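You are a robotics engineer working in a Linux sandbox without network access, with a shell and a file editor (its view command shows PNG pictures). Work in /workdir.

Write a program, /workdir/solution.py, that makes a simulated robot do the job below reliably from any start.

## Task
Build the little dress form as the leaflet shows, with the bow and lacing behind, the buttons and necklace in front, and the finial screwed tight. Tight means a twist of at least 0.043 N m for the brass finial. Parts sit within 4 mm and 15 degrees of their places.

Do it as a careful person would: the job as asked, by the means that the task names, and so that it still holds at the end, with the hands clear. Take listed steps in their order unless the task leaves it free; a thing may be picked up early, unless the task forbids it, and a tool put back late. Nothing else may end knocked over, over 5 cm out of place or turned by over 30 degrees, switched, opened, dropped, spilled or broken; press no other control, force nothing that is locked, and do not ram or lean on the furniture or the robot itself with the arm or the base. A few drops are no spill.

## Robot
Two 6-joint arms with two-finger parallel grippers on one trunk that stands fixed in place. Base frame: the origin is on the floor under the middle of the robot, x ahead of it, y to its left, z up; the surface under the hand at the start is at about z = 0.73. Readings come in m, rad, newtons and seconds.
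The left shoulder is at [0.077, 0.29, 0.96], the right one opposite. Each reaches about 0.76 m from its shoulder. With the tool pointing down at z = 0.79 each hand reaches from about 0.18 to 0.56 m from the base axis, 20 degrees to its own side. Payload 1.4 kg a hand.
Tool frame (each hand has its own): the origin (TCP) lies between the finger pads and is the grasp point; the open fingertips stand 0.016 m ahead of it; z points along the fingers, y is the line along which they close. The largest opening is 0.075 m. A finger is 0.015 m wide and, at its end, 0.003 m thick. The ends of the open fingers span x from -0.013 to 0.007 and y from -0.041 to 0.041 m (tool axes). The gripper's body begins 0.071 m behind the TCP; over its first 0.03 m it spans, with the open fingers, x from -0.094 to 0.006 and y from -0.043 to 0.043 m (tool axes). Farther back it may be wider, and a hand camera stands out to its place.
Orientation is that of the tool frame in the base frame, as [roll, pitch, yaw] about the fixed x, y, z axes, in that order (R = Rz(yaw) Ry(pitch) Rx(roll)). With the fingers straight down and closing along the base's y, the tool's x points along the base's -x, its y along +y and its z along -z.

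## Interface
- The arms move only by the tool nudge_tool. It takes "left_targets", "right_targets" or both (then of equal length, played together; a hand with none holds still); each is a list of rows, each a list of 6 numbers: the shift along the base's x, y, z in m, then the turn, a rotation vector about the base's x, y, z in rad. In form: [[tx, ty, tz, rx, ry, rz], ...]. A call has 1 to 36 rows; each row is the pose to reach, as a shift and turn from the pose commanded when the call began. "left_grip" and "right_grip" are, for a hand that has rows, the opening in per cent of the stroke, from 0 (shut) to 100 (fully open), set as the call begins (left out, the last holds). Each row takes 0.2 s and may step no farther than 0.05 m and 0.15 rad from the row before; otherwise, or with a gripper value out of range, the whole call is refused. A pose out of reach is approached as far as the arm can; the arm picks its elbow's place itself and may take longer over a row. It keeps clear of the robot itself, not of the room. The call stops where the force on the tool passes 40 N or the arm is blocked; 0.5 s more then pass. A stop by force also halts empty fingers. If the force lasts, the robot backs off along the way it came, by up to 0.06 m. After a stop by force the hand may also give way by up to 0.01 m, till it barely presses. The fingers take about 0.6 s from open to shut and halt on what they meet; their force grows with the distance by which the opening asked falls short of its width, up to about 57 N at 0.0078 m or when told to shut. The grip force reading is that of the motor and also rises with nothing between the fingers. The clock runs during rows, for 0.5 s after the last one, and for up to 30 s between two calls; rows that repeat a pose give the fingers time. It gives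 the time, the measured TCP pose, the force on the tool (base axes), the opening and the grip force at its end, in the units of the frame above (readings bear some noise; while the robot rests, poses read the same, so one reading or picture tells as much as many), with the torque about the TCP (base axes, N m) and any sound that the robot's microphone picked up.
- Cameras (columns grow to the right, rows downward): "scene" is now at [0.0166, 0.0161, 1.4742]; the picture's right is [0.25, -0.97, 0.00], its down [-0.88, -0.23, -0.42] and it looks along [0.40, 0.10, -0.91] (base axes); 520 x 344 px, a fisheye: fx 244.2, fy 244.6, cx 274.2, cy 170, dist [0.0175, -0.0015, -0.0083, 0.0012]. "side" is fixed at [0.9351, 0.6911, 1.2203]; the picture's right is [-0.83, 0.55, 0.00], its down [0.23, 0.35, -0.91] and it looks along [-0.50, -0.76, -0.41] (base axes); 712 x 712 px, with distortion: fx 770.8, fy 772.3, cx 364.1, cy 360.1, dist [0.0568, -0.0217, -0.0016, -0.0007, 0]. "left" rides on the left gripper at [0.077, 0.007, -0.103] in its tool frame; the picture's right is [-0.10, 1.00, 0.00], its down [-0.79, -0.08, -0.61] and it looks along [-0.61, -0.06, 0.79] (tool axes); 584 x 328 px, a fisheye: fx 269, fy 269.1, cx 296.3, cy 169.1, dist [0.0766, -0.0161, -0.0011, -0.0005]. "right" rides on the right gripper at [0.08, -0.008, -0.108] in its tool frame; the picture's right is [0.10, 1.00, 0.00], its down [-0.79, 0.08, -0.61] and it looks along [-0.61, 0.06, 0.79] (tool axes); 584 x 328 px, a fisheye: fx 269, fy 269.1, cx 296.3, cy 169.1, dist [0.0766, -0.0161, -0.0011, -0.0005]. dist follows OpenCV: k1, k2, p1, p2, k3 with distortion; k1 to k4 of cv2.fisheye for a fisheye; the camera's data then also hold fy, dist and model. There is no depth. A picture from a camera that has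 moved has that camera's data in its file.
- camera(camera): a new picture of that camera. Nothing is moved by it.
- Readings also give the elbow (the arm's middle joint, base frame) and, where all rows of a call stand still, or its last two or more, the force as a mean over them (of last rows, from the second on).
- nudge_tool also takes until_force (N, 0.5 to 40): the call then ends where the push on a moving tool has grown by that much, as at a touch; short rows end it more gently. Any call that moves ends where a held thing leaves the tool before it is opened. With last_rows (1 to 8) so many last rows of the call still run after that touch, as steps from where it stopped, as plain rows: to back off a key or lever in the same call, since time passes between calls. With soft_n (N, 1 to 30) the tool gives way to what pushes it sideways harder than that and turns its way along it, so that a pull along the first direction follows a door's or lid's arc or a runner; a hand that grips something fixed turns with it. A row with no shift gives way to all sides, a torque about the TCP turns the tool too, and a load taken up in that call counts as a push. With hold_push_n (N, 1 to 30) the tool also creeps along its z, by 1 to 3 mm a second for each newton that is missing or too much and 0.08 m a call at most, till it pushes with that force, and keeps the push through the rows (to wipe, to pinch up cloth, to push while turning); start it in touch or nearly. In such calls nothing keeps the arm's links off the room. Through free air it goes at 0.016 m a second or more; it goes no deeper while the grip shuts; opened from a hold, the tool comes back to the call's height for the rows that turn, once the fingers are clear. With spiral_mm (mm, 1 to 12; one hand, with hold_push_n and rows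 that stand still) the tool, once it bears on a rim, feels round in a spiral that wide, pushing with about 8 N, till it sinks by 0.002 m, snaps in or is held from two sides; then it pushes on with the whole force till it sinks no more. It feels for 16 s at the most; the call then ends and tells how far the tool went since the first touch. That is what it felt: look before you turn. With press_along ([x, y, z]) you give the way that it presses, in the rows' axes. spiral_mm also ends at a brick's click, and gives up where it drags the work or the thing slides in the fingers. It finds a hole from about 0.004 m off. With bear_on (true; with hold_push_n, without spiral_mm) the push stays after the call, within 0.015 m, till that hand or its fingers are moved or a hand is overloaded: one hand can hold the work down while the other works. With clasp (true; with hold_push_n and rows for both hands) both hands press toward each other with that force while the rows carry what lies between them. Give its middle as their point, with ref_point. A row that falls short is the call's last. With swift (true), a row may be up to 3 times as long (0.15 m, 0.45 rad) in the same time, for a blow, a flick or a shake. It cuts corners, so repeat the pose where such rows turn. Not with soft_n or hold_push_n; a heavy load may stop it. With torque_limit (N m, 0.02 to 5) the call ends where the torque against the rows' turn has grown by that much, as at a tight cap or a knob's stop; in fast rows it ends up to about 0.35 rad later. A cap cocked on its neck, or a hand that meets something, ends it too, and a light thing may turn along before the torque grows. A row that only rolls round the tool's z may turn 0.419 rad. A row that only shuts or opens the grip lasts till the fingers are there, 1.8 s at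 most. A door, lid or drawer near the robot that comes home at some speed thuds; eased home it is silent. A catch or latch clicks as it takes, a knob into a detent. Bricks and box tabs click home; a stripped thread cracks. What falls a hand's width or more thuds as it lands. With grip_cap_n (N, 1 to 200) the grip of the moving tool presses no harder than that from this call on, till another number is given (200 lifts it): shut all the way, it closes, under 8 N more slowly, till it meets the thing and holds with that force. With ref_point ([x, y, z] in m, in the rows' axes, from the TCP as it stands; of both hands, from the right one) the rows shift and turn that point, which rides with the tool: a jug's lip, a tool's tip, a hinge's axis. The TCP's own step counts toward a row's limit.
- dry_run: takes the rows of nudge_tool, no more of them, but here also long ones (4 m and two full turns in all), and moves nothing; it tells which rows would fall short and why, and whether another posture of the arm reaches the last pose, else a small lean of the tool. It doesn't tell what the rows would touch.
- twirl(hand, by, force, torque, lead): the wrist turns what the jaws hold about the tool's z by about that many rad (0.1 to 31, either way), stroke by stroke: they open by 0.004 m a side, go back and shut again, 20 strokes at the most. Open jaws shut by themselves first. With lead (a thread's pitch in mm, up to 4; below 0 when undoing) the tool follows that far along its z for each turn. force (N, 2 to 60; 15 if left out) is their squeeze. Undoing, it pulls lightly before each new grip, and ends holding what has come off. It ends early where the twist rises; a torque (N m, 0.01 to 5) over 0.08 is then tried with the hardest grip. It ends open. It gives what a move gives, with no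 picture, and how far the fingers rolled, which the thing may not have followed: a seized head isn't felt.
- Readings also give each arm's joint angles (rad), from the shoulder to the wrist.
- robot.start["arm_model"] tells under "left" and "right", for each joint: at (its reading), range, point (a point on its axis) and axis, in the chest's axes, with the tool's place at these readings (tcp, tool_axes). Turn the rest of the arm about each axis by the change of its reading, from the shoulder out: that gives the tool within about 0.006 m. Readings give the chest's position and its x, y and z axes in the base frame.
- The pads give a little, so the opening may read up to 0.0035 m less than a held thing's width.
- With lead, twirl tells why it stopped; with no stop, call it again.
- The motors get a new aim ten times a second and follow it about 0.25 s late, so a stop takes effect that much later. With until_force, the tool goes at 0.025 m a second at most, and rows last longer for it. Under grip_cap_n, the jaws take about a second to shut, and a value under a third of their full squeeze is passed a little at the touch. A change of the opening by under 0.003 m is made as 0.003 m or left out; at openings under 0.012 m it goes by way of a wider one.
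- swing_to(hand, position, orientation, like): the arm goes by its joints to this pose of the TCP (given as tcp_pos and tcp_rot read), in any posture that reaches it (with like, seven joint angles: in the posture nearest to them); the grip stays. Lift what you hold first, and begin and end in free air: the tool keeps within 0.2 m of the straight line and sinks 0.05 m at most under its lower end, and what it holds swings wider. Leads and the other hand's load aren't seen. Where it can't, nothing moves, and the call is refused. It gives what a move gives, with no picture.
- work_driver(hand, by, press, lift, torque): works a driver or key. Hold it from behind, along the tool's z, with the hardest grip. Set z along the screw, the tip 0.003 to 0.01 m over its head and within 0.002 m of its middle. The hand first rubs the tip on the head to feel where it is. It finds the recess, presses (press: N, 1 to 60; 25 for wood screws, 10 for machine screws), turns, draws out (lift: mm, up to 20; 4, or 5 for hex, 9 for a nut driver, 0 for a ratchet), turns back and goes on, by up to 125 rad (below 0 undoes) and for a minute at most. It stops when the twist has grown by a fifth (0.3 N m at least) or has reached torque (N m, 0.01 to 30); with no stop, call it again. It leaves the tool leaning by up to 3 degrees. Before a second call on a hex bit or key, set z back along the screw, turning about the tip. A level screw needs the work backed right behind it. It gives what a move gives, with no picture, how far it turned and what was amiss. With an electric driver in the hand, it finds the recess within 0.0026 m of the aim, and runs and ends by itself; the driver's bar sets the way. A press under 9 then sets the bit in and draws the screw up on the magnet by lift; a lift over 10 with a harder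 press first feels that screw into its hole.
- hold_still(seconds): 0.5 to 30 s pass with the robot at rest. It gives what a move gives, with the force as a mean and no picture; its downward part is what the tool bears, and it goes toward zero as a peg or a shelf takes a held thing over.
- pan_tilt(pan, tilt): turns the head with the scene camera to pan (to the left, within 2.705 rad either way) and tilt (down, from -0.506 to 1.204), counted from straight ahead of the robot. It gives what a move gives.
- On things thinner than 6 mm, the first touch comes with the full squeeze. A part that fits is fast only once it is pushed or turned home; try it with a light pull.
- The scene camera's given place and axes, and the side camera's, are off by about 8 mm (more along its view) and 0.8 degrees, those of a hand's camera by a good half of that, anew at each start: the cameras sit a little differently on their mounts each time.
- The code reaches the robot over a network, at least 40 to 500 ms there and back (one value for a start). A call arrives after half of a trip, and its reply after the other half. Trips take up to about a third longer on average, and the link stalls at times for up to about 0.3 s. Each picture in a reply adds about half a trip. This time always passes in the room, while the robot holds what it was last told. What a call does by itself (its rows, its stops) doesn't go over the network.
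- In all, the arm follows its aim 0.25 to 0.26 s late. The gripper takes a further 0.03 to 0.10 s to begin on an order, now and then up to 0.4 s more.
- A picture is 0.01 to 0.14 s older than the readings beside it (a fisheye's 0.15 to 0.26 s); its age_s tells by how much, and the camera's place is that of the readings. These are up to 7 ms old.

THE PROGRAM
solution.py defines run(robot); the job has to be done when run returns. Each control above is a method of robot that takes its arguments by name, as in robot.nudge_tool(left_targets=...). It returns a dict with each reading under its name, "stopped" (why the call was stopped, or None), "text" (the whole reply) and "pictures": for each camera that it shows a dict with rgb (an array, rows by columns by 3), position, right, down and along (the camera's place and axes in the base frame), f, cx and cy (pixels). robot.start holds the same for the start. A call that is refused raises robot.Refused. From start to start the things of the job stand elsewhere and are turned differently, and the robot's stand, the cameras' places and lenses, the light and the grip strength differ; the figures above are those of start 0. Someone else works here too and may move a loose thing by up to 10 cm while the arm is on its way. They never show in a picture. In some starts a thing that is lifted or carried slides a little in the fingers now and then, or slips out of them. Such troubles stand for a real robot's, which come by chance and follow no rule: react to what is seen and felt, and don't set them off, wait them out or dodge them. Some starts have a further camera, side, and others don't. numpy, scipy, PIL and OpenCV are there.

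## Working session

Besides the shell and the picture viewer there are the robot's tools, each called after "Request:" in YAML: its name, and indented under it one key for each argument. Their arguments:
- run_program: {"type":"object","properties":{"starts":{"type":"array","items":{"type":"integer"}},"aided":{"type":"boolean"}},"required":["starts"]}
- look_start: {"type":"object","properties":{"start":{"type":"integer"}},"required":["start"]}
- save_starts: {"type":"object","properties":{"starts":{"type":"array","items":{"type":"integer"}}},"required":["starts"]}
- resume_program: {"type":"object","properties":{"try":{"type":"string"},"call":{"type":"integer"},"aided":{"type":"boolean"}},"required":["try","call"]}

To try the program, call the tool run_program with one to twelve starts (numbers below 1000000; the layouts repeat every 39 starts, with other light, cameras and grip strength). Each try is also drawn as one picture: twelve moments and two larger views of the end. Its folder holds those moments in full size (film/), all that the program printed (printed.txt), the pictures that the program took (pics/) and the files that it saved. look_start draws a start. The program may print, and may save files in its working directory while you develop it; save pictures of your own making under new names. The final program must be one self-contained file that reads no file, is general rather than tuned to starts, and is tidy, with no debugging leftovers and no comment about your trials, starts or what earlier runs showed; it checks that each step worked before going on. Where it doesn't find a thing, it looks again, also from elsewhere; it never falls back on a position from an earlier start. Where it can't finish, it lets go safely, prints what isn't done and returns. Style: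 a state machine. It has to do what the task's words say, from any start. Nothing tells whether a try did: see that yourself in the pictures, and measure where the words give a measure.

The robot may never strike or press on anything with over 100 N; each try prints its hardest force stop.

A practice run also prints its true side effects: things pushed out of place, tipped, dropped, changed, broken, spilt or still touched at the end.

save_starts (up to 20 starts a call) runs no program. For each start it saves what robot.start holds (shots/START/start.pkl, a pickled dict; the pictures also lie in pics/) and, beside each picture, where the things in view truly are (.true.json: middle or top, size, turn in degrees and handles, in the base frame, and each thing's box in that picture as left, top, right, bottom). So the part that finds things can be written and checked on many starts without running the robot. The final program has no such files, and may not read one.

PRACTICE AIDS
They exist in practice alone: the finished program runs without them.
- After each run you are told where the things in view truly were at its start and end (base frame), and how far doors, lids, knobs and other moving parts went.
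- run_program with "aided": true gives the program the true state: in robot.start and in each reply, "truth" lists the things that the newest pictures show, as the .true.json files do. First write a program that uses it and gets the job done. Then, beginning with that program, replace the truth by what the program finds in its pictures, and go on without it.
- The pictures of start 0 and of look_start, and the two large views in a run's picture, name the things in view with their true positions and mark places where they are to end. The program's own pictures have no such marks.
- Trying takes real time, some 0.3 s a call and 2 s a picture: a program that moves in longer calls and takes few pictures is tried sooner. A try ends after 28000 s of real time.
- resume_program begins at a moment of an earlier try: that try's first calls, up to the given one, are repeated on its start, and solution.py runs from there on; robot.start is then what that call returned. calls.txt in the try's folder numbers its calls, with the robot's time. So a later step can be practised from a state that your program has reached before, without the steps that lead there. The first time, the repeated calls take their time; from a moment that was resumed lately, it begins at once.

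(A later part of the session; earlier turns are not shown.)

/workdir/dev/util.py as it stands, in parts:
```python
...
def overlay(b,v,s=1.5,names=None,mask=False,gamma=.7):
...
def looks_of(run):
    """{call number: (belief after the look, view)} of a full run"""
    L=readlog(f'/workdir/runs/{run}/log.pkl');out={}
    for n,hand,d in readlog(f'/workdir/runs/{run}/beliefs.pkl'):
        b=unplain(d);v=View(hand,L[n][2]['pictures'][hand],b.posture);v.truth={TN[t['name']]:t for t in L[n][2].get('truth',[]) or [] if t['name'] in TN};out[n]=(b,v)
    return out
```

Request:
run_program:
  starts: [0,2,5,7,10,24]
  aided: true

```text
start 0: the program ran to its end; ended at 579 s after 378 calls; force stops 0; side effects: none; picture: runs/028_start0/film.png
truly, at the start (base frame, m): cast foot middle [0.509, -0.085, 0.752], turned -135.0 degrees; turned column middle [0.39, -0.062, 0.759], turned -11.0 degrees; large skirt hoop middle [0.697, 0.003, 0.755], turned -120.0 degrees; middle skirt hoop middle [0.428, -0.272, 0.755], turned -155.0 degrees; small skirt hoop middle [0.554, 0.12, 0.755], turned -47.0 degrees; hip block middle [0.337, -0.172, 0.758], turned 25.0 degrees; corset block middle [0.621, -0.132, 0.76], turned -160.0 degrees; bust block middle [0.725, 0.186, 0.761], turned 100.0 degrees; neck piece middle [0.45, -0.147, 0.752], turned -54.0 degrees; brass finial middle [0.441, 0.023, 0.748], turned -105.0 degrees; teal project board middle [0.53, -0.106, 0.734], turned -135.0 degrees
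truly, at the end (base frame, m): cast foot middle [0.509, -0.085, 0.752], turned -135.0 degrees; turned column middle [0.509, -0.085, 0.775], turned -136.0 degrees; large skirt hoop middle [0.509, -0.086, 0.801], turned -136.0 degrees; middle skirt hoop middle [0.509, -0.086, 0.823], turned -136.0 degrees; small skirt hoop middle [0.509, -0.085, 0.845], turned -136.0 degrees; hip block middle [0.512, -0.088, 0.87], turned -134.0 degrees; corset block middle [0.507, -0.083, 0.9], turned -137.0 degrees; bust block middle [0.506, -0.082, 0.933], turned -139.0 degrees; neck piece middle [0.509, -0.085, 0.958], turned -48.0 degrees; brass finial middle [0.441, 0.023, 0.748], turned -105.0 degrees
Setback: the bust lies otherwise than was thought.
Setback: the bust lies otherwise than was thought.
Setback: the column doesn't go on.
Setback: the small hoop can't be lined up.
Setback: no hand can fetch the next part.
Setback: no hand can fetch the next part.
Setback: no hand can fetch the next part.
Setback: no hand can fetch the next part.
Setback: no hand can fetch the next part.
Setback: no hand can fetch the next part.
Setback: no hand can fetch the next part.
Setback: no hand can fetch the next part.
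Setback: no hand can fetch the next part.
Setback: no hand can fetch the next part.
Setback: no hand can fetch the next part.
Setback: no hand can fetch the next part.
Setback: no hand can fetch the next part.
Setback: no hand can fetch the next part.
Setback: no hand can fetch the next part.
Setback: no hand can fetch the next part.
Setback: no hand can fetch the next part.
Setback: no hand can fetch the next part.
Setback: no hand can fetch the next part.
Setback: no hand can fetch the next part.
Setback: no hand can fetch the next part.
Setback: no hand can fetch the next part.
Not done: the finial isn't fitted.

start 2: the program ran to its end; ended at 813 s after 543 calls; force stops 0; side effects: none; picture: runs/028_start2/film.png
truly, at the start (base frame, m): cast foot middle [0.473, -0.045, 0.752], turned -135.0 degrees; turned column middle [0.463, 0.066, 0.759], turned -54.0 degrees; large skirt hoop middle [0.661, 0.041, 0.755], turned -120.0 degrees; middle skirt hoop middle [0.419, -0.235, 0.755], turned 97.0 degrees; small skirt hoop middle [0.541, 0.153, 0.755], turned -99.0 degrees; hip block middle [0.301, -0.132, 0.758], turned 25.0 degrees; corset block middle [0.585, -0.093, 0.76], turned -160.0 degrees; bust block middle [0.681, 0.248, 0.761], turned 167.0 degrees; neck piece middle [0.511, -0.162, 0.752], turned -125.0 degrees; brass finial middle [0.433, 0.02, 0.748], turned 156.0 degrees; teal project board middle [0.494, -0.067, 0.734], turned -135.0 degrees; dress form leaflet middle [0.686, -0.262, 0.863], turned -135.0 degrees
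truly, at the end (base frame, m): cast foot middle [0.473, -0.045, 0.752], turned -136.0 degrees; turned column middle [0.473, -0.045, 0.775], turned -51.0 degrees; large skirt hoop middle [0.473, -0.045, 0.801], turned -138.0 degrees; middle skirt hoop middle [0.473, -0.045, 0.823], turned 45.0 degrees; small skirt hoop middle [0.473, -0.045, 0.845], turned -135.0 degrees; hip block middle [0.477, -0.048, 0.87], turned -133.0 degrees; corset block middle [0.471, -0.042, 0.9], turned -136.0 degrees; bust block middle [0.47, -0.042, 0.933], turned -132.0 degrees; neck piece middle [0.473, -0.044, 0.958], turned -134.0 degrees; brass finial middle [0.473, -0.044, 0.973], turned -87.0 degrees
Setback: the hip lies otherwise than was thought.
Setback: the bust lies otherwise than was thought.
Setback: the neck doesn't go on.
Setback: the finial lies otherwise than was thought.
Setback: the finial doesn't go on.
The dress form is built.

start 5: the program ran to its end; ended at 432 s after 278 calls; force stops 0; side effects: none; picture: runs/028_start5/film.png
truly, at the start (base frame, m): cast foot middle [0.474, -0.12, 0.752], turned -135.0 degrees; turned column middle [0.379, 0.007, 0.751], turned -127.0 degrees; large skirt hoop middle [0.661, -0.032, 0.755], turned -120.0 degrees; middle skirt hoop middle [0.407, -0.333, 0.755], turned 172.0 degrees; small skirt hoop middle [0.534, 0.032, 0.755], turned -105.0 degrees; hip block middle [0.302, -0.208, 0.758], turned 25.0 degrees; corset block middle [0.586, -0.167, 0.76], turned -160.0 degrees; bust block middle [0.58, 0.159, 0.761], turned -43.0 degrees; neck piece middle [0.513, -0.237, 0.752], turned -125.0 degrees; brass finial middle [0.46, -0.014, 0.75], turned -135.0 degrees; teal project board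 middle [0.495, -0.142, 0.734], turned -135.0 degrees; dress form leaflet middle [0.676, -0.352, 0.863], turned -135.0 degrees
truly, at the end (base frame, m): cast foot middle [0.474, -0.12, 0.752], turned -135.0 degrees; turned column middle [0.474, -0.12, 0.775], turned -138.0 degrees; large skirt hoop middle [0.474, -0.121, 0.801], turned 132.0 degrees; middle skirt hoop middle [0.474, -0.121, 0.823], turned 42.0 degrees; small skirt hoop middle [0.473, -0.121, 0.845], turned -139.0 degrees; hip block middle [0.476, -0.125, 0.87], turned -139.0 degrees; corset block middle [0.471, -0.119, 0.9], turned -139.0 degrees; bust block middle [0.471, -0.118, 0.933], turned -139.0 degrees; neck piece middle [0.474, -0.121, 0.958], turned 132.0 degrees; brass finial middle [0.46, -0.014, 0.75], turned -135.0 degrees
Setback: the large hoop lies otherwise than was thought.
Setback: the large hoop doesn't go on.
Setback: the large hoop doesn't go on.
Setback: no hand can fetch the next part.
Setback: no hand can fetch the next part.
Setback: no hand can fetch the next part.
Setback: no hand can fetch the next part.
Setback: no hand can fetch the next part.
Setback: no hand can fetch the next part.
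Setback: no hand can fetch the next part.
Setback: no hand can fetch the next part.
Setback: no hand can fetch the next part.
Setback: no hand can fetch the next part.
Setback: no hand can fetch the next part.
Setback: no hand can fetch the next part.
Setback: no hand can fetch the next part.
Setback: no hand can fetch the next part.
Setback: no hand can fetch the next part.
Setback: no hand can fetch the next part.
Setback: no hand can fetch the next part.
Setback: no hand can fetch the next part.
Setback: no hand can fetch the next part.
Setback: no hand can fetch the next part.
Setback: no hand can fetch the next part.
Setback: no hand can fetch the next part.
Setback: no hand can fetch the next part.
Not done: the finial isn't fitted.

start 7: the program ran to its end; ended at 606 s after 356 calls; force stops 0; side effects: none; picture: runs/028_start7/film.png
truly, at the start (base frame, m): cast foot middle [0.438, -0.156, 0.752], turned -135.0 degrees; turned column middle [0.351, -0.026, 0.751], turned 27.0 degrees; large skirt hoop middle [0.626, -0.067, 0.755], turned -120.0 degrees; middle skirt hoop middle [0.351, -0.282, 0.755], turned 130.0 degrees; small skirt hoop middle [0.45, 0.03, 0.755], turned -153.0 degrees; hip block middle [0.287, -0.091, 0.754], turned 56.0 degrees; corset block middle [0.55, -0.202, 0.76], turned -160.0 degrees; bust block middle [0.544, 0.106, 0.761], turned 86.0 degrees; neck piece middle [0.477, -0.272, 0.752], turned -125.0 degrees; brass finial middle [0.387, -0.055, 0.748], turned -138.0 degrees; teal project board middle [0.46, -0.177, 0.734], turned -135.0 degrees; dress form leaflet middle [0.65, -0.368, 0.863], turned -135.0 degrees
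truly, at the end (base frame, m): cast foot middle [0.438, -0.156, 0.752], turned -135.0 degrees; turned column middle [0.438, -0.156, 0.775], turned 43.0 degrees; large skirt hoop middle [0.438, -0.156, 0.801], turned 134.0 degrees; middle skirt hoop middle [0.437, -0.156, 0.823], turned 134.0 degrees; small skirt hoop middle [0.437, -0.156, 0.845], turned 133.0 degrees; hip block middle [0.441, -0.16, 0.87], turned -137.0 degrees; corset block middle [0.435, -0.155, 0.9], turned -137.0 degrees; bust block middle [0.435, -0.155, 0.933], turned -137.0 degrees; neck piece middle [0.437, -0.157, 0.958], turned 134.0 degrees; brass finial middle [0.472, -0.018, 0.75], turned -111.0 degrees; teal project board middle [0.46, -0.177, 0.734], turned -135.0 degrees
Setback: the finial lies otherwise than was thought.
Setback: the finial needs another grasp.
Setback: the finial isn't where it was expected.
Setback: the bust lies otherwise than was thought.
Setback: the finial lies otherwise than was thought.
Setback: the finial lies otherwise than was thought.
Setback: the finial lies otherwise than was thought.
Setback: the finial lies otherwise than was thought.
Setback: the finial lies otherwise than was thought.
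Setback: no hand can fetch the next part.
Setback: no hand can fetch the next part.
Setback: no hand can fetch the next part.
Setback: no hand can fetch the next part.
Setback: no hand can fetch the next part.
Setback: no hand can fetch the next part.
Setback: no hand can fetch the next part.
Setback: no hand can fetch the next part.
Setback: no hand can fetch the next part.
Setback: no hand can fetch the next part.
Setback: no hand can fetch the next part.
Setback: no hand can fetch the next part.
Setback: no hand can fetch the next part.
Setback: no hand can fetch the next part.
Setback: no hand can fetch the next part.
Setback: no hand can fetch the next part.
Setback: no hand can fetch the next part.
Not done: the finial isn't fitted.

start 10: the program ran to its end; ended at 1014 s after 571 calls; force stops 0; side effects: none; picture: runs/028_start10/film.png
truly, at the start (base frame, m): cast foot middle [0.42, -0.05, 0.752], turned -90.0 degrees; turned column middle [0.261, -0.049, 0.751], turned 96.0 degrees; large skirt hoop middle [0.49, 0.145, 0.755], turned -75.0 degrees; middle skirt hoop middle [0.514, -0.248, 0.755], turned 163.0 degrees; small skirt hoop middle [0.296, 0.074, 0.755], turned 77.0 degrees; hip block middle [0.346, -0.151, 0.758], turned 95.0 degrees; corset block middle [0.532, -0.004, 0.76], turned -115.0 degrees; bust block middle [0.269, 0.178, 0.757], turned 80.0 degrees; neck piece middle [0.57, -0.148, 0.752], turned -169.0 degrees; brass finial middle [0.295, -0.008, 0.748], turned 5.0 degrees; teal project board middle [0.45, -0.05, 0.734], turned -90.0 degrees; dress form leaflet middle [0.727, -0.024, 0.863], turned -89.0 degrees
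truly, at the end (base frame, m): cast foot middle [0.42, -0.05, 0.752], turned -90.0 degrees; turned column middle [0.42, -0.05, 0.775], turned 90.0 degrees; large skirt hoop middle [0.419, -0.05, 0.801], turned 180.0 degrees; middle skirt hoop middle [0.419, -0.05, 0.823], turned -177.0 degrees; small skirt hoop middle [0.419, -0.05, 0.845], turned 3.0 degrees; hip block middle [0.423, -0.05, 0.87], turned -86.0 degrees; corset block middle [0.415, -0.051, 0.9], turned -88.0 degrees; bust block middle [0.415, -0.051, 0.933], turned -85.0 degrees; neck piece middle [0.418, -0.051, 0.958], turned -177.0 degrees; brass finial middle [0.418, -0.051, 0.973], turned -71.0 degrees
Setback: the column doesn't go on.
Setback: the hip lies otherwise than was thought.
Setback: the neck lies otherwise than was thought.
Setback: the neck doesn't go on.
Setback: the finial lies otherwise than was thought.
Setback: the finial lies otherwise than was thought.
The dress form is built.

start 24: the program ran to its end; ended at 879 s after 611 calls; force stops 0; side effects: none; picture: runs/028_start24/film.png
truly, at the start (base frame, m): cast foot middle [0.438, -0.014, 0.752], turned -135.0 degrees; turned column middle [0.332, 0.002, 0.759], turned -63.0 degrees; large skirt hoop middle [0.626, 0.074, 0.755], turned -120.0 degrees; middle skirt hoop middle [0.376, -0.185, 0.755], turned -33.0 degrees; small skirt hoop middle [0.499, 0.138, 0.755], turned -105.0 degrees; hip block middle [0.359, 0.075, 0.758], turned 104.0 degrees; corset block middle [0.551, -0.061, 0.76], turned -160.0 degrees; bust block middle [0.66, 0.223, 0.761], turned 51.0 degrees; neck piece middle [0.371, -0.054, 0.752], turned -146.0 degrees; brass finial middle [0.41, 0.185, 0.739],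 turned -33.0 degrees; teal project board middle [0.46, -0.035, 0.734], turned -135.0 degrees; dress form leaflet middle [0.66, -0.229, 0.863], turned -134.0 degrees
truly, at the end (base frame, m): cast foot middle [0.439, -0.014, 0.752], turned -135.0 degrees; turned column middle [0.438, -0.014, 0.775], turned -136.0 degrees; large skirt hoop middle [0.438, -0.014, 0.801], turned -136.0 degrees; middle skirt hoop middle [0.438, -0.014, 0.823], turned -42.0 degrees; small skirt hoop middle [0.438, -0.015, 0.845], turned -133.0 degrees; hip block middle [0.441, -0.018, 0.87], turned -131.0 degrees; corset block middle [0.435, -0.012, 0.9], turned -133.0 degrees; bust block middle [0.434, -0.012, 0.933], turned -131.0 degrees; neck piece middle [0.437, -0.015, 0.958], turned 137.0 degrees; brass finial middle [0.437, -0.015, 0.973], turned -172.0 degrees
Setback: the finial lies otherwise than was thought.
Setback: the column doesn't go on.
Setback: the column doesn't go on.
Setback: the neck lies otherwise than was thought.
Setback: the finial lies otherwise than was thought.
The dress form is built.
```

```bash
cd /workdir; tail -qn1 runs/028_*/notes.txt; for s in 0 5; do grep -n "STATE" runs/028_start$s/notes.txt | grep -v "decide\|no hand" | cut -c1-170; echo; done
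```

```text
[378 t579 c109] END rss 310 wall 1299
[571 t1014 c145] END rss 399 wall 2274
[543 t813 c103] END rss 342 wall 2101
[611 t879 c122] END rss 388 wall 2158
[278 t432 c78] END rss 300 wall 960
[356 t606 c119] END rss 331 wall 1315
1:[0 t0 c1] STATE find_board 
6:[7 t10 c2] STATE survey 
21:[28 t46 c27] STATE fetch neck right ease 0.89 tilt 30 skew -15 spot [ 434.  -174.3] lean 0
31:[37 t82 c28] STATE stage 
41:[45 t93 c32] STATE fetch bust left ease 0.58 tilt 50 skew 0 spot [658.9 140.9] lean 0
44:[47 t102 c33] STATE recover the bust lies otherwise than was thought @pick:1995 < fetch:2458 < g:2592
46:[47 t102 c37] STATE fetch bust left ease 0.54 tilt 52 skew 0 spot [665.8 180.6] lean 0
51:[51 t110 c37] STATE recover the bust lies otherwise than was thought @pick:1995 < fetch:2458 < g:2592
54:[52 t112 c43] STATE fetch bust left ease 0.49 tilt 49 skew 0 spot [649.  159.5] lean 0
64:[61 t126 c44] STATE stage 
74:[69 t136 c48] STATE fetch bust left ease 0.17 tilt 55 skew -10 spot [ 265.3 -211.9] lean 0
89:[83 t154 c49] STATE stage 
100:[92 t171 c55] STATE fetch hip right ease 1.00 tilt 30 skew 0 spot [ 385.3 -376.9] lean 0
111:[102 t192 c56] STATE stage 
121:[110 t205 c60] STATE fetch column right ease 1.00 tilt 30 skew 0 seat
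133:[121 t220 c61] STATE fit 
146:[132 t237 c63] STATE recover the column doesn't go on @lower:2140 < fit:2147 < fit:2482 < g:2592
149:[133 t239 c63] STATE fit 
172:[153 t264 c66] STATE fetch large hoop left ease 0.14 tilt 55 skew 10 seat
183:[163 t281 c67] STATE fit 
199:[176 t299 c70] STATE fetch middle hoop right ease 1.00 tilt 30 skew 0 seat
211:[187 t312 c71] STATE fit 
228:[201 t335 c74] STATE fetch small hoop left ease 0.96 tilt 35 skew 0 seat
241:[213 t351 c75] STATE fit 
265:[235 t372 c78] STATE recover the small hoop can't be lined up @line_up:2131 < fit:2146 < fit:2482 < g:2592
268:[236 t374 c78] STATE fit 
288:[253 t395 c81] STATE fetch hip right ease 1.00 tilt 30 skew 0 seat
300:[264 t408 c82] STATE fit 
329:[290 t439 c87] STATE fetch corset right ease 0.96 tilt 35 skew 0 seat
344:[304 t455 c89] STATE fit 
361:[318 t477 c91] STATE fetch bust right ease 1.00 tilt 30 skew 0 seat
371:[327 t489 c92] STATE fit 
391:[344 t513 c95] STATE fetch neck right ease 0.90 tilt 39 skew -30 seat
403:[355 t527 c96] STATE fit 
470:[376 t560 c109] STATE finish 

1:[0 t0 c1] STATE find_board 
6:[7 t8 c2] STATE survey 
21:[28 t44 c24] STATE fetch column right ease 1.00 tilt 30 skew 0 seat
35:[41 t80 c25] STATE fit 
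51:[54 t98 c28] STATE fetch large hoop right ease 0.07 tilt 50 skew -20 seat
57:[59 t111 c29] STATE recover the large hoop lies otherwise than was thought @pick:1995 < fetch:2458 < g:2592
60:[60 t114 c31] STATE fetch large hoop right ease 0.07 tilt 50 skew -20 seat
70:[69 t124 c32] STATE fit 
83:[80 t140 c34] STATE recover the large hoop doesn't go on @lower:2140 < fit:2147 < fit:2482 < g:2592
86:[81 t142 c34] STATE fit 
98:[91 t160 c36] STATE recover the large hoop doesn't go on @lower:2140 < fit:2148 < fit:2482 < g:2592
101:[92 t162 c36] STATE fit 
121:[109 t184 c39] STATE fetch middle hoop right ease 1.00 tilt 30 skew 0 seat
131:[118 t198 c41] STATE fit 
150:[134 t218 c44] STATE fetch small hoop left ease 0.96 tilt 35 skew 0 seat
163:[146 t236 c45] STATE fit 
188:[168 t260 c49] STATE fetch hip right ease 0.42 tilt 20 skew 0 seat
199:[178 t276 c51] STATE fit 
218:[194 t298 c54] STATE fetch corset right ease 1.00 tilt 30 skew 0 seat
228:[203 t310 c55] STATE fit 
244:[216 t326 c57] STATE fetch bust left ease 0.79 tilt 45 skew 0 seat
254:[225 t338 c58] STATE fit 
274:[242 t360 c61] STATE fetch neck right ease 0.96 tilt 35 skew 30 seat
288:[255 t374 c62] STATE fit 
357:[276 t411 c78] STATE finish 
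```

```bash
cd /workdir; sed -n '16,21p;121,172p' runs/028_start0/notes.txt | cut -c1-230
```

```text
[25 t41 c2] travel r off [-0.2  0.3 -0.9  0.7 -0.2 -0.3]
[27 t46 c2] travel r off [ 0.1  0.5 -0.5  0.   0.1  0.4]
[28 t46 c5] calibrate 0.8782770180668992
[28 t46 c21] found foo:0.81 col:0.74 lar:0.75 mid:0.65 sma:0.68 hip:0.64 cor:0.67 bus:0.73 nec:0.77 fin:0.54
[28 t46 c23] STATE decide 
[28 t46 c27] STATE fetch neck right ease 0.89 tilt 30 skew -15 spot [ 434.  -174.3] lean 0
[110 t205 c60] STATE fetch column right ease 1.00 tilt 30 skew 0 seat
[111 t212 c60] travel r off [-0.2  0.1  0.4 -0.5 -0.2 -0.3]
[112 t212 c60] look r rig:0.97/0.85/108 boa:0.72/0.49/88 col:0.93/0.71/128 fin:0.50/0.29/34 || foo(3.7,0.1,0.7|-2|0/0) col(4.0,-0.6,0.9|-0|0/0)
[113 t214 c60] glide r miss [0.2 1.2 0.2] [ 0.  -0.1  0.3]
[114 t214 c61] look r rig:0.97/0.88/108 boa:0.59/0.42/84 col:0.93/0.79/134 || foo(3.7,0.1,0.8|-1|0/0) col(4.0,-0.7,0.9|-0|0/0)
[115 t216 c61] glide r miss [0.9 1.  1. ] [ 0.   0.1 -0.1]
[116 t216 c61] look r rig:0.98/0.90/108 boa:0.54/0.35/81 col:0.92/0.76/138 || foo(3.7,0.1,0.8|-1|0/0) col(4.0,-0.7,0.9|-1|0/0)
[117 t217 c61] glide r miss [0.5 0.6 0.3] [-0.   0.1  0.1]
[118 t217 c61] look r rig:0.98/0.89/108 boa:0.53/0.37/83 col:0.93/0.75/138 || foo(3.7,0.1,0.7|-1|0/0) col(3.9,-0.8,0.9|-1|0/0)
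[119 t219 c61] grip r 0 -> 7.9
[120 t220 c61] glide r miss [ 0.5  0.1 -0.3] [ 0. -0.  0.]
[121 t220 c61] look r boa:0.74/0.45/89 col:0.95/0.80/113 fin:0.48/0.21/44 || foo(3.7,0.1,0.7|-1|0/0) col(3.8,0.4,0.1|-1|0/0)
[121 t220 c61] STATE fit 
[122 t226 c61] travel r off [ 0.1  0.2 -0.5  0.2 -0.2 -0. ]
[123 t231 c62] travel l off [-0.   0.2 -0.6  0.7  0.2  0.4]
[123 t231 c62] watch True
[124 t231 c62] look r boa:0.74/0.69/90 col:0.94/0.75/113 || foo(3.7,0.1,0.8|-1|0/0) col(4.1,0.8,0.2|-1|0/0)
[125 t231 c62] look l lef:0.96/0.83/107 boa:0.26/0.12/84 col:0.89/0.64/63 fin:0.38/0.21/29 || foo(3.7,0.1,0.7|-1|0/0) col(4.2,0.7,-0.2|-1|0/0)
[126 t233 c62] glide r miss [-0.6  0.6  1.7] [-0.2  0.1 -0.1]
[127 t233 c62] look r boa:0.76/0.69/89 col:0.96/0.75/112 || foo(3.8,0.2,0.7|-1|0/0) col(4.0,0.1,-0.7|-0|0/0)
[128 t233 c62] look l lef:0.96/0.84/107 boa:0.26/0.10/81 col:0.91/0.61/58 fin:0.37/0.21/27 || foo(3.8,0.2,0.7|-1|0/0) col(3.7,0.4,-0.7|-0|0/0)
[129 t235 c62] glide r miss [-0.6 -0.2 -1.4] [ 0.  -0.1 -0.1]
[130 t235 c63] look r boa:0.79/0.69/93 col:0.94/0.74/113 || foo(3.8,0.2,0.7|-1|0/0) col(3.8,0.4,0.1|-0|0/1)
[131 t235 c63] look l lef:0.96/0.83/107 boa:0.27/0.11/81 col:0.89/0.62/57 fin:0.39/0.25/27 || foo(3.8,0.3,0.7|-1|0/0) col(3.9,0.4,0.1|-0|0/1)
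[132 t237 c63] glide r miss [ 0.5 -0.   2.9] [ 0.2 -0.4  0.1]
[132 t237 c63] STATE recover the column doesn't go on @lower:2140 < fit:2147 < fit:2482 < g:2592
[133 t239 c63] glide r miss [-0.2 -0.1 -2. ] [-0.2  0.3  0.1]
[133 t239 c63] STATE decide 
[133 t239 c63] STATE fit 
[134 t244 c63] travel l off [ 0.6 -0.4  0.1 -0.3 -0.1  0.3]
[135 t245 c63] travel r off [ 0.  -0.   0.1 -0.   0.   0.3]
[136 t251 c63] travel l off [-0.  -1.   1.4 -0.3  0.4 -0.1]
[136 t251 c63] watch True
[137 t251 c63] look r boa:0.77/0.70/94 col:0.94/0.75/111 || foo(3.9,0.3,0.7|-1|0/0) col(3.6,0.7,0.2|-0|0/1)
[138 t251 c64] look l lef:0.93/0.79/107 boa:0.24/0.13/89 col:0.88/0.75/34 fin:0.47/0.23/53 || foo(3.9,0.2,0.7|-1|0/0) col(3.6,0.5,-0.1|-0|0/1)
[139 t254 c64] glide r miss [-0.7 -0.9  0.3] [ 0.1 -0.2 -0.1]
[140 t254 c64] look r boa:0.73/0.67/83 col:0.94/0.74/114 || foo(3.9,0.2,0.7|-1|0/0) col(4.0,0.1,-0.5|-0|0/0)
[141 t254 c64] look l lef:0.95/0.82/107 boa:0.26/0.16/81 col:0.93/0.59/58 || foo(3.9,0.2,0.7|-1|0/0) col(3.9,0.2,-0.5|-1|0/0)
[142 t256 c64] glide r miss [1.1 0.1 0.6] [ 0.4 -0.  -0.1]
[143 t256 c64] look r boa:0.74/0.69/83 col:0.95/0.75/112 || foo(3.9,0.2,0.7|-1|0/0) col(4.2,0.3,-0.2|-0|0/1)
[144 t256 c65] look l lef:0.96/0.84/107 boa:0.27/0.16/81 col:0.93/0.66/57 fin:0.48/0.20/53 || foo(3.9,0.2,0.7|-1|0/0) col(4.0,0.5,-0.3|-0|0/1)
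[145 t257 c65] glide r miss [ 0.6 -0.1  0.2] [ 0.1 -0.   0.1]
[146 t257 c65] look r boa:0.75/0.70/83 col:0.96/0.77/113 || foo(3.9,0.2,0.7|-1|0/0) col(4.7,0.7,-0.6|-0|0/0)
[147 t257 c65] look l lef:0.96/0.84/107 boa:0.26/0.16/81 col:0.94/0.65/58 fin:0.47/0.22/53 || foo(3.9,0.2,0.7|-1|0/0) col(4.4,1.0,-0.4|0|0/0)
[148 t260 c65] glide r miss [-0.4 -0.2 -0.7] [-0.1  0.1  0.2]
[149 t261 c65] glide r miss [0.1 0.1 0.1] [-0.1  0.1  0.2]
[150 t262 c65] grip r 28 -> 27.8
[151 t264 c65] glide r miss [ 0.4  0.2 -1.2] [ 0.  -0.1  0.1]
[152 t264 c65] look r rig:0.99/0.92/108 boa:0.75/0.69/96 col:0.94/0.75/127 || foo(3.9,0.3,0.7|-1|0/0) col(3.5,0.4,0.8|-2|0/0)
[153 t264 c65] look l lef:0.98/0.86/107 boa:0.26/0.16/82 col:0.88/0.63/67 || foo(3.9,0.3,0.7|-1|0/0) col(3.5,0.5,0.7|-1|0/0)
[153 t264 c65] STATE decide 
[153 t264 c66] STATE fetch large hoop left ease 0.14 tilt 55 skew 10 seat
```

```bash
cd /workdir; sed -n '51,121p' runs/028_start5/notes.txt | cut -c1-230
```

```text
[54 t98 c28] STATE fetch large hoop right ease 0.07 tilt 50 skew -20 seat
[55 t105 c29] travel l off [-0.2 -0.2  0.3 -0.3 -0.2 -0.6]
[56 t109 c29] travel r off [-0.   0.1 -0.3 -0.   0.1  0.2]
[57 t109 c29] look r rig:0.99/0.94/108 boa:0.83/0.55/87 lar:0.89/0.69/373 || foo(4.3,-2.5,0.7|-4|0/0) col(4.4,-2.5,0.7|-1|0/0) lar(4.8,-1.9,0.5|0|0/0)
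[58 t111 c29] glide r miss [-0.6 -0.1 -0.6] [ 0.2  0.2 -0. ]
[59 t111 c29] look r rig:0.99/0.93/108 boa:0.56/0.33/86 lar:0.88/0.63/448 || foo(4.3,-2.5,0.7|-4|0/0) col(4.3,-2.5,0.7|-1|0/0) lar(4.9,-2.1,0.5|0|0/0)
[59 t111 c29] STATE recover the large hoop lies otherwise than was thought @pick:1995 < fetch:2458 < g:2592
[60 t114 c29] glide r miss [ 1.   0.3 -1.6] [-0.1  0.1  0. ]
[60 t114 c29] STATE decide 
[60 t114 c31] STATE fetch large hoop right ease 0.07 tilt 50 skew -20 seat
[61 t117 c31] travel r off [-0.   0.  -0.3  0.4 -0.2  0. ]
[62 t117 c31] look r rig:0.99/0.94/108 boa:0.82/0.55/87 lar:0.91/0.73/375 || foo(4.3,-2.5,0.7|-4|0/0) col(4.3,-2.5,0.7|-1|0/0) lar(5.1,-1.8,0.3|0|0/0)
[63 t119 c31] glide r miss [-0.7 -0.7 -1.8] [0.  0.1 0.1]
[64 t119 c32] look r rig:0.99/0.94/108 boa:0.56/0.32/86 lar:0.90/0.72/446 || foo(4.3,-2.5,0.7|-4|0/0) col(4.3,-2.4,0.7|-1|0/0) lar(5.1,-1.8,0.3|0|0/0)
[65 t121 c32] glide r miss [-0.7  0.1  0.3] [ 0.1 -0.   0.1]
[66 t121 c32] look r rig:0.98/0.92/108 boa:0.52/0.27/79 lar:0.87/0.64/420 || foo(4.2,-2.5,0.7|-4|0/0) col(4.3,-2.4,0.7|-1|0/0) lar(5.1,-1.7,0.3|0|0/0)
[67 t122 c32] grip r 0 -> 8.1
[68 t124 c32] glide r miss [ 0.6 -0.1 -4.6] [-0.2  0.4 -0.1]
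[69 t124 c32] look r boa:0.57/0.34/81 lar:0.76/0.57/379 || foo(4.3,-2.5,0.7|-4|0/0) col(4.3,-2.4,0.7|-1|0/0) lar(5.0,-2.1,0.2|1|1/1)
[69 t124 c32] STATE fit 
[70 t128 c32] travel r off [ 0.2  0.2 -0.  -0.2 -0.3 -0.2]
[71 t134 c32] travel l off [ 0.1 -0.1 -0.4  1.4  0.3 -0.6]
[71 t134 c32] watch True
[72 t134 c33] look r boa:0.81/0.67/104 col:0.80/0.65/103 lar:0.73/0.49/379 || foo(4.3,-2.4,0.7|-4|0/0) col(4.4,-2.4,0.6|-0|0/0) lar(4.3,-1.3,1.1|-0|0/0)
[73 t134 c33] look l lef:0.96/0.81/109 boa:0.31/0.12/71 col:0.94/0.79/63 lar:0.68/0.38/284 || foo(4.4,-2.5,0.7|-4|0/0) col(4.5,-2.5,0.6|-0|0/0) lar(4.6,-1.3,0.5|-0|0/0)
[74 t136 c33] glide r miss [-0.2 -0.2  0.9] [ 0.   0.2 -0.4]
[75 t136 c33] look r boa:0.51/0.26/106 col:0.65/0.46/129 lar:0.73/0.50/381 || foo(4.4,-2.5,0.7|-4|0/0) col(4.5,-2.5,0.6|-1|0/0) lar(4.8,-1.1,1.3|-0|0/0)
[76 t136 c33] look l lef:0.91/0.72/109 boa:0.22/0.09/72 col:0.97/0.78/63 lar:0.73/0.41/310 fin:0.49/0.19/35 || foo(4.4,-2.5,0.7|-4|0/0) col(4.5,-2.5,0.6|-1|0/0) lar(4.6,-1.3,-0.1|-0|0/0)
[77 t138 c33] glide r miss [ 0.1  0.4 -1.4] [ 0.1 -0.1 -0.1]
[78 t138 c34] look r boa:0.57/0.32/103 col:0.62/0.44/124 lar:0.76/0.51/381 || foo(4.4,-2.5,0.7|-4|0/0) col(4.5,-2.4,0.6|-1|0/0) lar(4.5,-1.6,0.9|-1|0/0)
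[79 t138 c34] look l lef:0.90/0.73/109 boa:0.31/0.12/72 col:0.97/0.79/63 lar:0.74/0.45/310 || foo(4.4,-2.5,0.7|-4|0/0) col(4.5,-2.4,0.5|-0|0/0) lar(4.6,-1.7,0.4|-1|0/0)
[80 t140 c34] glide r miss [ 0.9 -0.   2.7] [-0.1 -0.1  0. ]
[80 t140 c34] STATE recover the large hoop doesn't go on @lower:2140 < fit:2147 < fit:2482 < g:2592
[81 t142 c34] glide r miss [ 0.2 -0.3 -2. ] [ 0.  -0.1  0. ]
[81 t142 c34] STATE decide 
[81 t142 c34] STATE fit 
[82 t148 c34] travel l off [ 0.4 -0.1  0.3 -0.2 -0.1  0. ]
[83 t149 c34] travel r off [-0.  -0.3  0.6 -0.5  0.1 -0.1]
[84 t154 c34] travel l off [-0.1 -0.6  1.  -0.5  0.4  0.2]
[84 t154 c34] watch True
[85 t154 c35] look r boa:0.70/0.58/97 col:0.83/0.64/101 lar:0.71/0.47/383 || foo(4.4,-2.5,0.7|-4|0/0) col(4.5,-2.4,0.5|-0|0/0) lar(4.5,-2.0,0.3|-0|0/0)
[86 t154 c35] look l lef:0.98/0.84/109 boa:0.60/0.32/84 col:0.97/0.79/77 lar:0.62/0.34/343 || foo(4.4,-2.5,0.7|-4|0/0) col(4.5,-2.4,0.5|-0|0/0) lar(4.4,-1.5,-0.2|-0|0/0)
[87 t157 c35] glide r miss [ 0.6 -0.1  0.5] [ 0.  -0.3  0.3]
[88 t157 c35] look r boa:0.54/0.33/105 col:0.63/0.45/129 lar:0.74/0.51/380 || foo(4.4,-2.5,0.7|-4|0/0) col(4.5,-2.4,0.5|-0|0/0) lar(3.7,-1.4,0.5|-0|0/0)
[89 t157 c35] look l lef:0.98/0.85/109 boa:0.61/0.32/83 col:0.94/0.75/77 lar:0.56/0.33/345 || foo(4.4,-2.5,0.7|-4|0/0) col(4.5,-2.4,0.6|-0|0/0) lar(3.8,-1.3,-0.0|-0|0/0)
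[90 t159 c36] glide r miss [0.4 0.  2. ] [-0.1 -0.2  0.2]
[91 t160 c36] glide r miss [ 1.3 -1.6  6.4] [-0.9 -0.2  0.2]
[91 t160 c36] STATE recover the large hoop doesn't go on @lower:2140 < fit:2148 < fit:2482 < g:2592
[92 t162 c36] glide r miss [ 0.8 -0.5 -3. ] [-0.1  0.1  0. ]
[92 t162 c36] STATE decide 
[92 t162 c36] STATE fit 
[93 t167 c36] travel l off [-0.3  0.2  0.1 -0.3 -0.4 -0.3]
[94 t168 c36] travel r off [-0.1  0.4 -0.7  0.5 -0.2 -0. ]
[95 t173 c36] travel l off [ 0.   0.1  0.1 -0.1  0.2  0.1]
[95 t173 c36] watch True
[96 t173 c36] look r boa:0.82/0.71/105 col:0.83/0.67/105 lar:0.74/0.48/378 || foo(4.4,-2.5,0.7|-4|0/0) col(4.5,-2.4,0.6|-1|0/0) lar(3.6,-1.7,0.2|-1|0/1)
[97 t173 c37] look l lef:0.93/0.81/109 boa:0.27/0.07/117 col:0.97/0.77/59 lar:0.60/0.35/273 || foo(4.3,-2.5,0.7|-4|0/0) col(4.4,-2.4,0.6|-1|0/0) lar(3.7,-2.0,-0.1|-1|0/1)
[98 t175 c37] glide r miss [0.1 0.  0.6] [ 0.2 -0.1 -0. ]
[99 t175 c37] look r boa:0.58/0.34/105 col:0.67/0.47/128 lar:0.77/0.52/378 || foo(4.3,-2.4,0.7|-4|0/0) col(4.4,-2.3,0.6|-1|0/0) lar(4.0,-1.1,1.0|-1|0/1)
[100 t175 c37] look l lef:0.95/0.85/109 boa:0.27/0.08/117 col:0.98/0.81/59 lar:0.69/0.38/306 || foo(4.3,-2.5,0.7|-4|0/0) col(4.4,-2.3,0.6|-1|0/0) lar(4.1,-1.3,1.2|-1|0/1)
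[101 t177 c37] glide r miss [-0.5 -0.7 -1.4] [-0.  -0.  -0.1]
[102 t177 c37] look r boa:0.61/0.36/103 col:0.67/0.48/126 lar:0.77/0.51/380 || foo(4.3,-2.5,0.7|-4|0/0) col(4.4,-2.4,0.6|-1|0/0) lar(3.8,-1.6,0.8|-1|0/1)
[103 t177 c38] look l lef:0.95/0.85/109 boa:0.26/0.08/117 col:0.98/0.80/59 lar:0.73/0.41/307 || foo(4.2,-2.5,0.7|-4|0/0) col(4.4,-2.4,0.6|-1|0/0) lar(3.9,-1.8,0.8|-1|0/1)
[104 t179 c38] glide r miss [ 0.4 -0.3  1. ] [ 0.1 -0.1 -0.1]
[105 t181 c38] glide r miss [0.  0.  0.5] [ 0.1 -0.  -0. ]
[106 t182 c38] grip r 28 -> 28.0
[107 t184 c38] glide r miss [-0.2 -0.1 -1.9] [ 0. -0.  0.]
[108 t184 c38] look r rig:0.94/0.82/108 boa:0.80/0.65/102 col:0.91/0.57/77 lar:0.90/0.67/391 || foo(4.3,-2.5,0.7|-4|0/0) col(4.5,-2.4,0.6|-0|0/0) lar(4.2,-1.4,1.0|-0|0/0)
[109 t184 c38] look l lef:0.94/0.84/109 boa:0.25/0.07/117 col:0.95/0.78/43 lar:0.58/0.37/313 || foo(4.2,-2.5,0.7|-4|0/0) col(4.4,-2.3,0.5|-0|0/0) lar(4.3,-1.3,0.8|-0|0/0)
[109 t184 c39] STATE decide 
[109 t184 c39] STATE fetch middle hoop right ease 1.00 tilt 30 skew 0 seat
```

```bash
cd /workdir; cat src/32_tables.py | cut -c1-200; grep -n "PEG" src/30_shapes.py; cat mont.py; cd dev; cat > /tmp/v1.py <<'EOF'
from util import *
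run=sys.argv[1];Ls=looks_of(run);ims=[]
for n in map(int,sys.argv[2:]):
    b,v=Ls[n];ims.append(overlay(b,v,1.5))
cols=2;rows=[np.hstack(ims[i:i+cols]+[0*ims[0]]*(cols-len(ims[i:i+cols]))) for i in range(0,len(ims),cols)]
cv2.imwrite('/tmp/v.png',np.vstack(rows))
EOF
cp /tmp/v1.py v_over.py; python v_over.py 028_start5 88 89 102 103
```

```text
PEG = (4.5, 11.0, 1.5)
PEG_RISE = PEG[1] * MM
WIRE_RADIUS = 1.4 * MM
HUB = [(0, 10.35), (22, 10.35)]
LOFTS = {
    "foot": [(0, 46.7), (5.8, 46.9), (9.7, 35), (13, 17.5), (16, 13.5)],
    "column": [(0, 12.9), (2.3, 12.9), (5.3, 11.1), (13.6, 10.7), (18.8, 13.3), (22.4, 11.2),
               (26.8, 10.1), (29.3, 11.8), (30, 11.8)],
    "large hoop": HUB,
    "middle hoop": HUB,
    "small hoop": HUB,
    "hip": [(0, 28.2, 22.3, 2.8), (5.4, 29.1, 23.9, 3.2), (13.5, 27.3, 22.2, 2.8),
            (21.7, 22.7, 17.8, 1.1), (28, 19.1, 14.6, 0.4)],
    "corset": [(0, 18.9, 14.5, 0.3), (8.8, 16.8, 13, 1.1), (20.9, 20.3, 15.8, -0.1),
               (32, 23.8, 18.9, -2.6)],
    "bust": [(0, 23.7, 18.8, -2.2), (4.9, 24.1, 20, -3.1), (12.6, 25.5, 18.4, -1.7),
             (19.3, 27.7, 16.1, -0.4), (24.8, 28.4, 13.6, 0.3), (31.2, 17.3, 11.3, 0.3),
             (34, 9.7, 10.3, 0.1)],
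    "neck": [(0, 10.6), (6.3, 10.1), (12.8, 10.5), (15.2, 11.4), (18, 11.3), (18.1, 2.8),
             (24.7, 2.8), (26.3, 1.9)],
    "finial": [(0, 8.75), (10.2, 8.75), (10.4, 4.9), (13.9, 8), (17.8, 6.9), (22, 1.6)],
}
CAGES = {
    "large hoop": ((65.3, 2.7), (60.3, 13.2), (68.7, 58.2, 0.6, 21.6, 6.5)),
    "middle hoop": ((54.2, 2.7), (48.7, 13.2), (57.4, 46.1, 0.6, 21.6, 6.5)),
    "small hoop": ((42.1, 2.7), (35, 13.2), (46.1, 31.2, 0.6, 21.6, 6.5)),
}
# The pad's edge and the back edge of each shut finger, from the tip on, in the tool frame.
FINGER_EDGES = {
    1: ([(5, 0.3, 16.2), (-5.5, 0.3, 17), (-17.3, 0.1, 3), (-35.3, 1.3, -16.9)],
        [(5.8, 2.7, 15.9), (5.6, 5.4, 2), (5.7, 7.8, -11.4), (5.7, 17.2, -33.7)]),
    -1: ([(4.9, 0.3, 15.9), (-5.1, 0.3, 15.6), (-18, 0.3, 1.6), (-35.3, 1.4, -17.7)],
         [(5.8, 2.7, 16), (5.8, 5.2, 2.1), (5.9, 7.5, -11.3), (6.1, 15, -30.3)]),
}
import cv2,sys,numpy as np,glob
def mont(ims,cols,out,scale=1.0,labels=None):
    L=[]
    H=max(i.shape[0] for i in ims);W=max(i.shape[1] for i in ims)
    for k,im in enumerate(ims):
        c=np.zeros((H,W,3),np.uint8);c[:im.shape[0],:im.shape[1]]=im if im.ndim==3 else im[...,None]
        if scale!=1: c=cv2.resize(c,None,fx=scale,fy=scale,interpolation=cv2.INTER_CUBIC if scale>1 else cv2.INTER_AREA)
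        if labels: cv2.putText(c,str(labels[k]),(4,16),0,0.5,(0,255,255),1,cv2.LINE_AA)
        L.append(c)
    while len(L)%cols: L.append(L[0]*0)
    cv2.imwrite(out,np.vstack([np.hstack(L[i:i+cols]) for i in range(0,len(L),cols)]))
if __name__=='__main__':
    fs=sys.argv[4:]
    mont([cv2.imread(f) for f in fs],int(sys.argv[2]),sys.argv[1],float(sys.argv[3]),[f.split('/')[-1] for f in fs])
```

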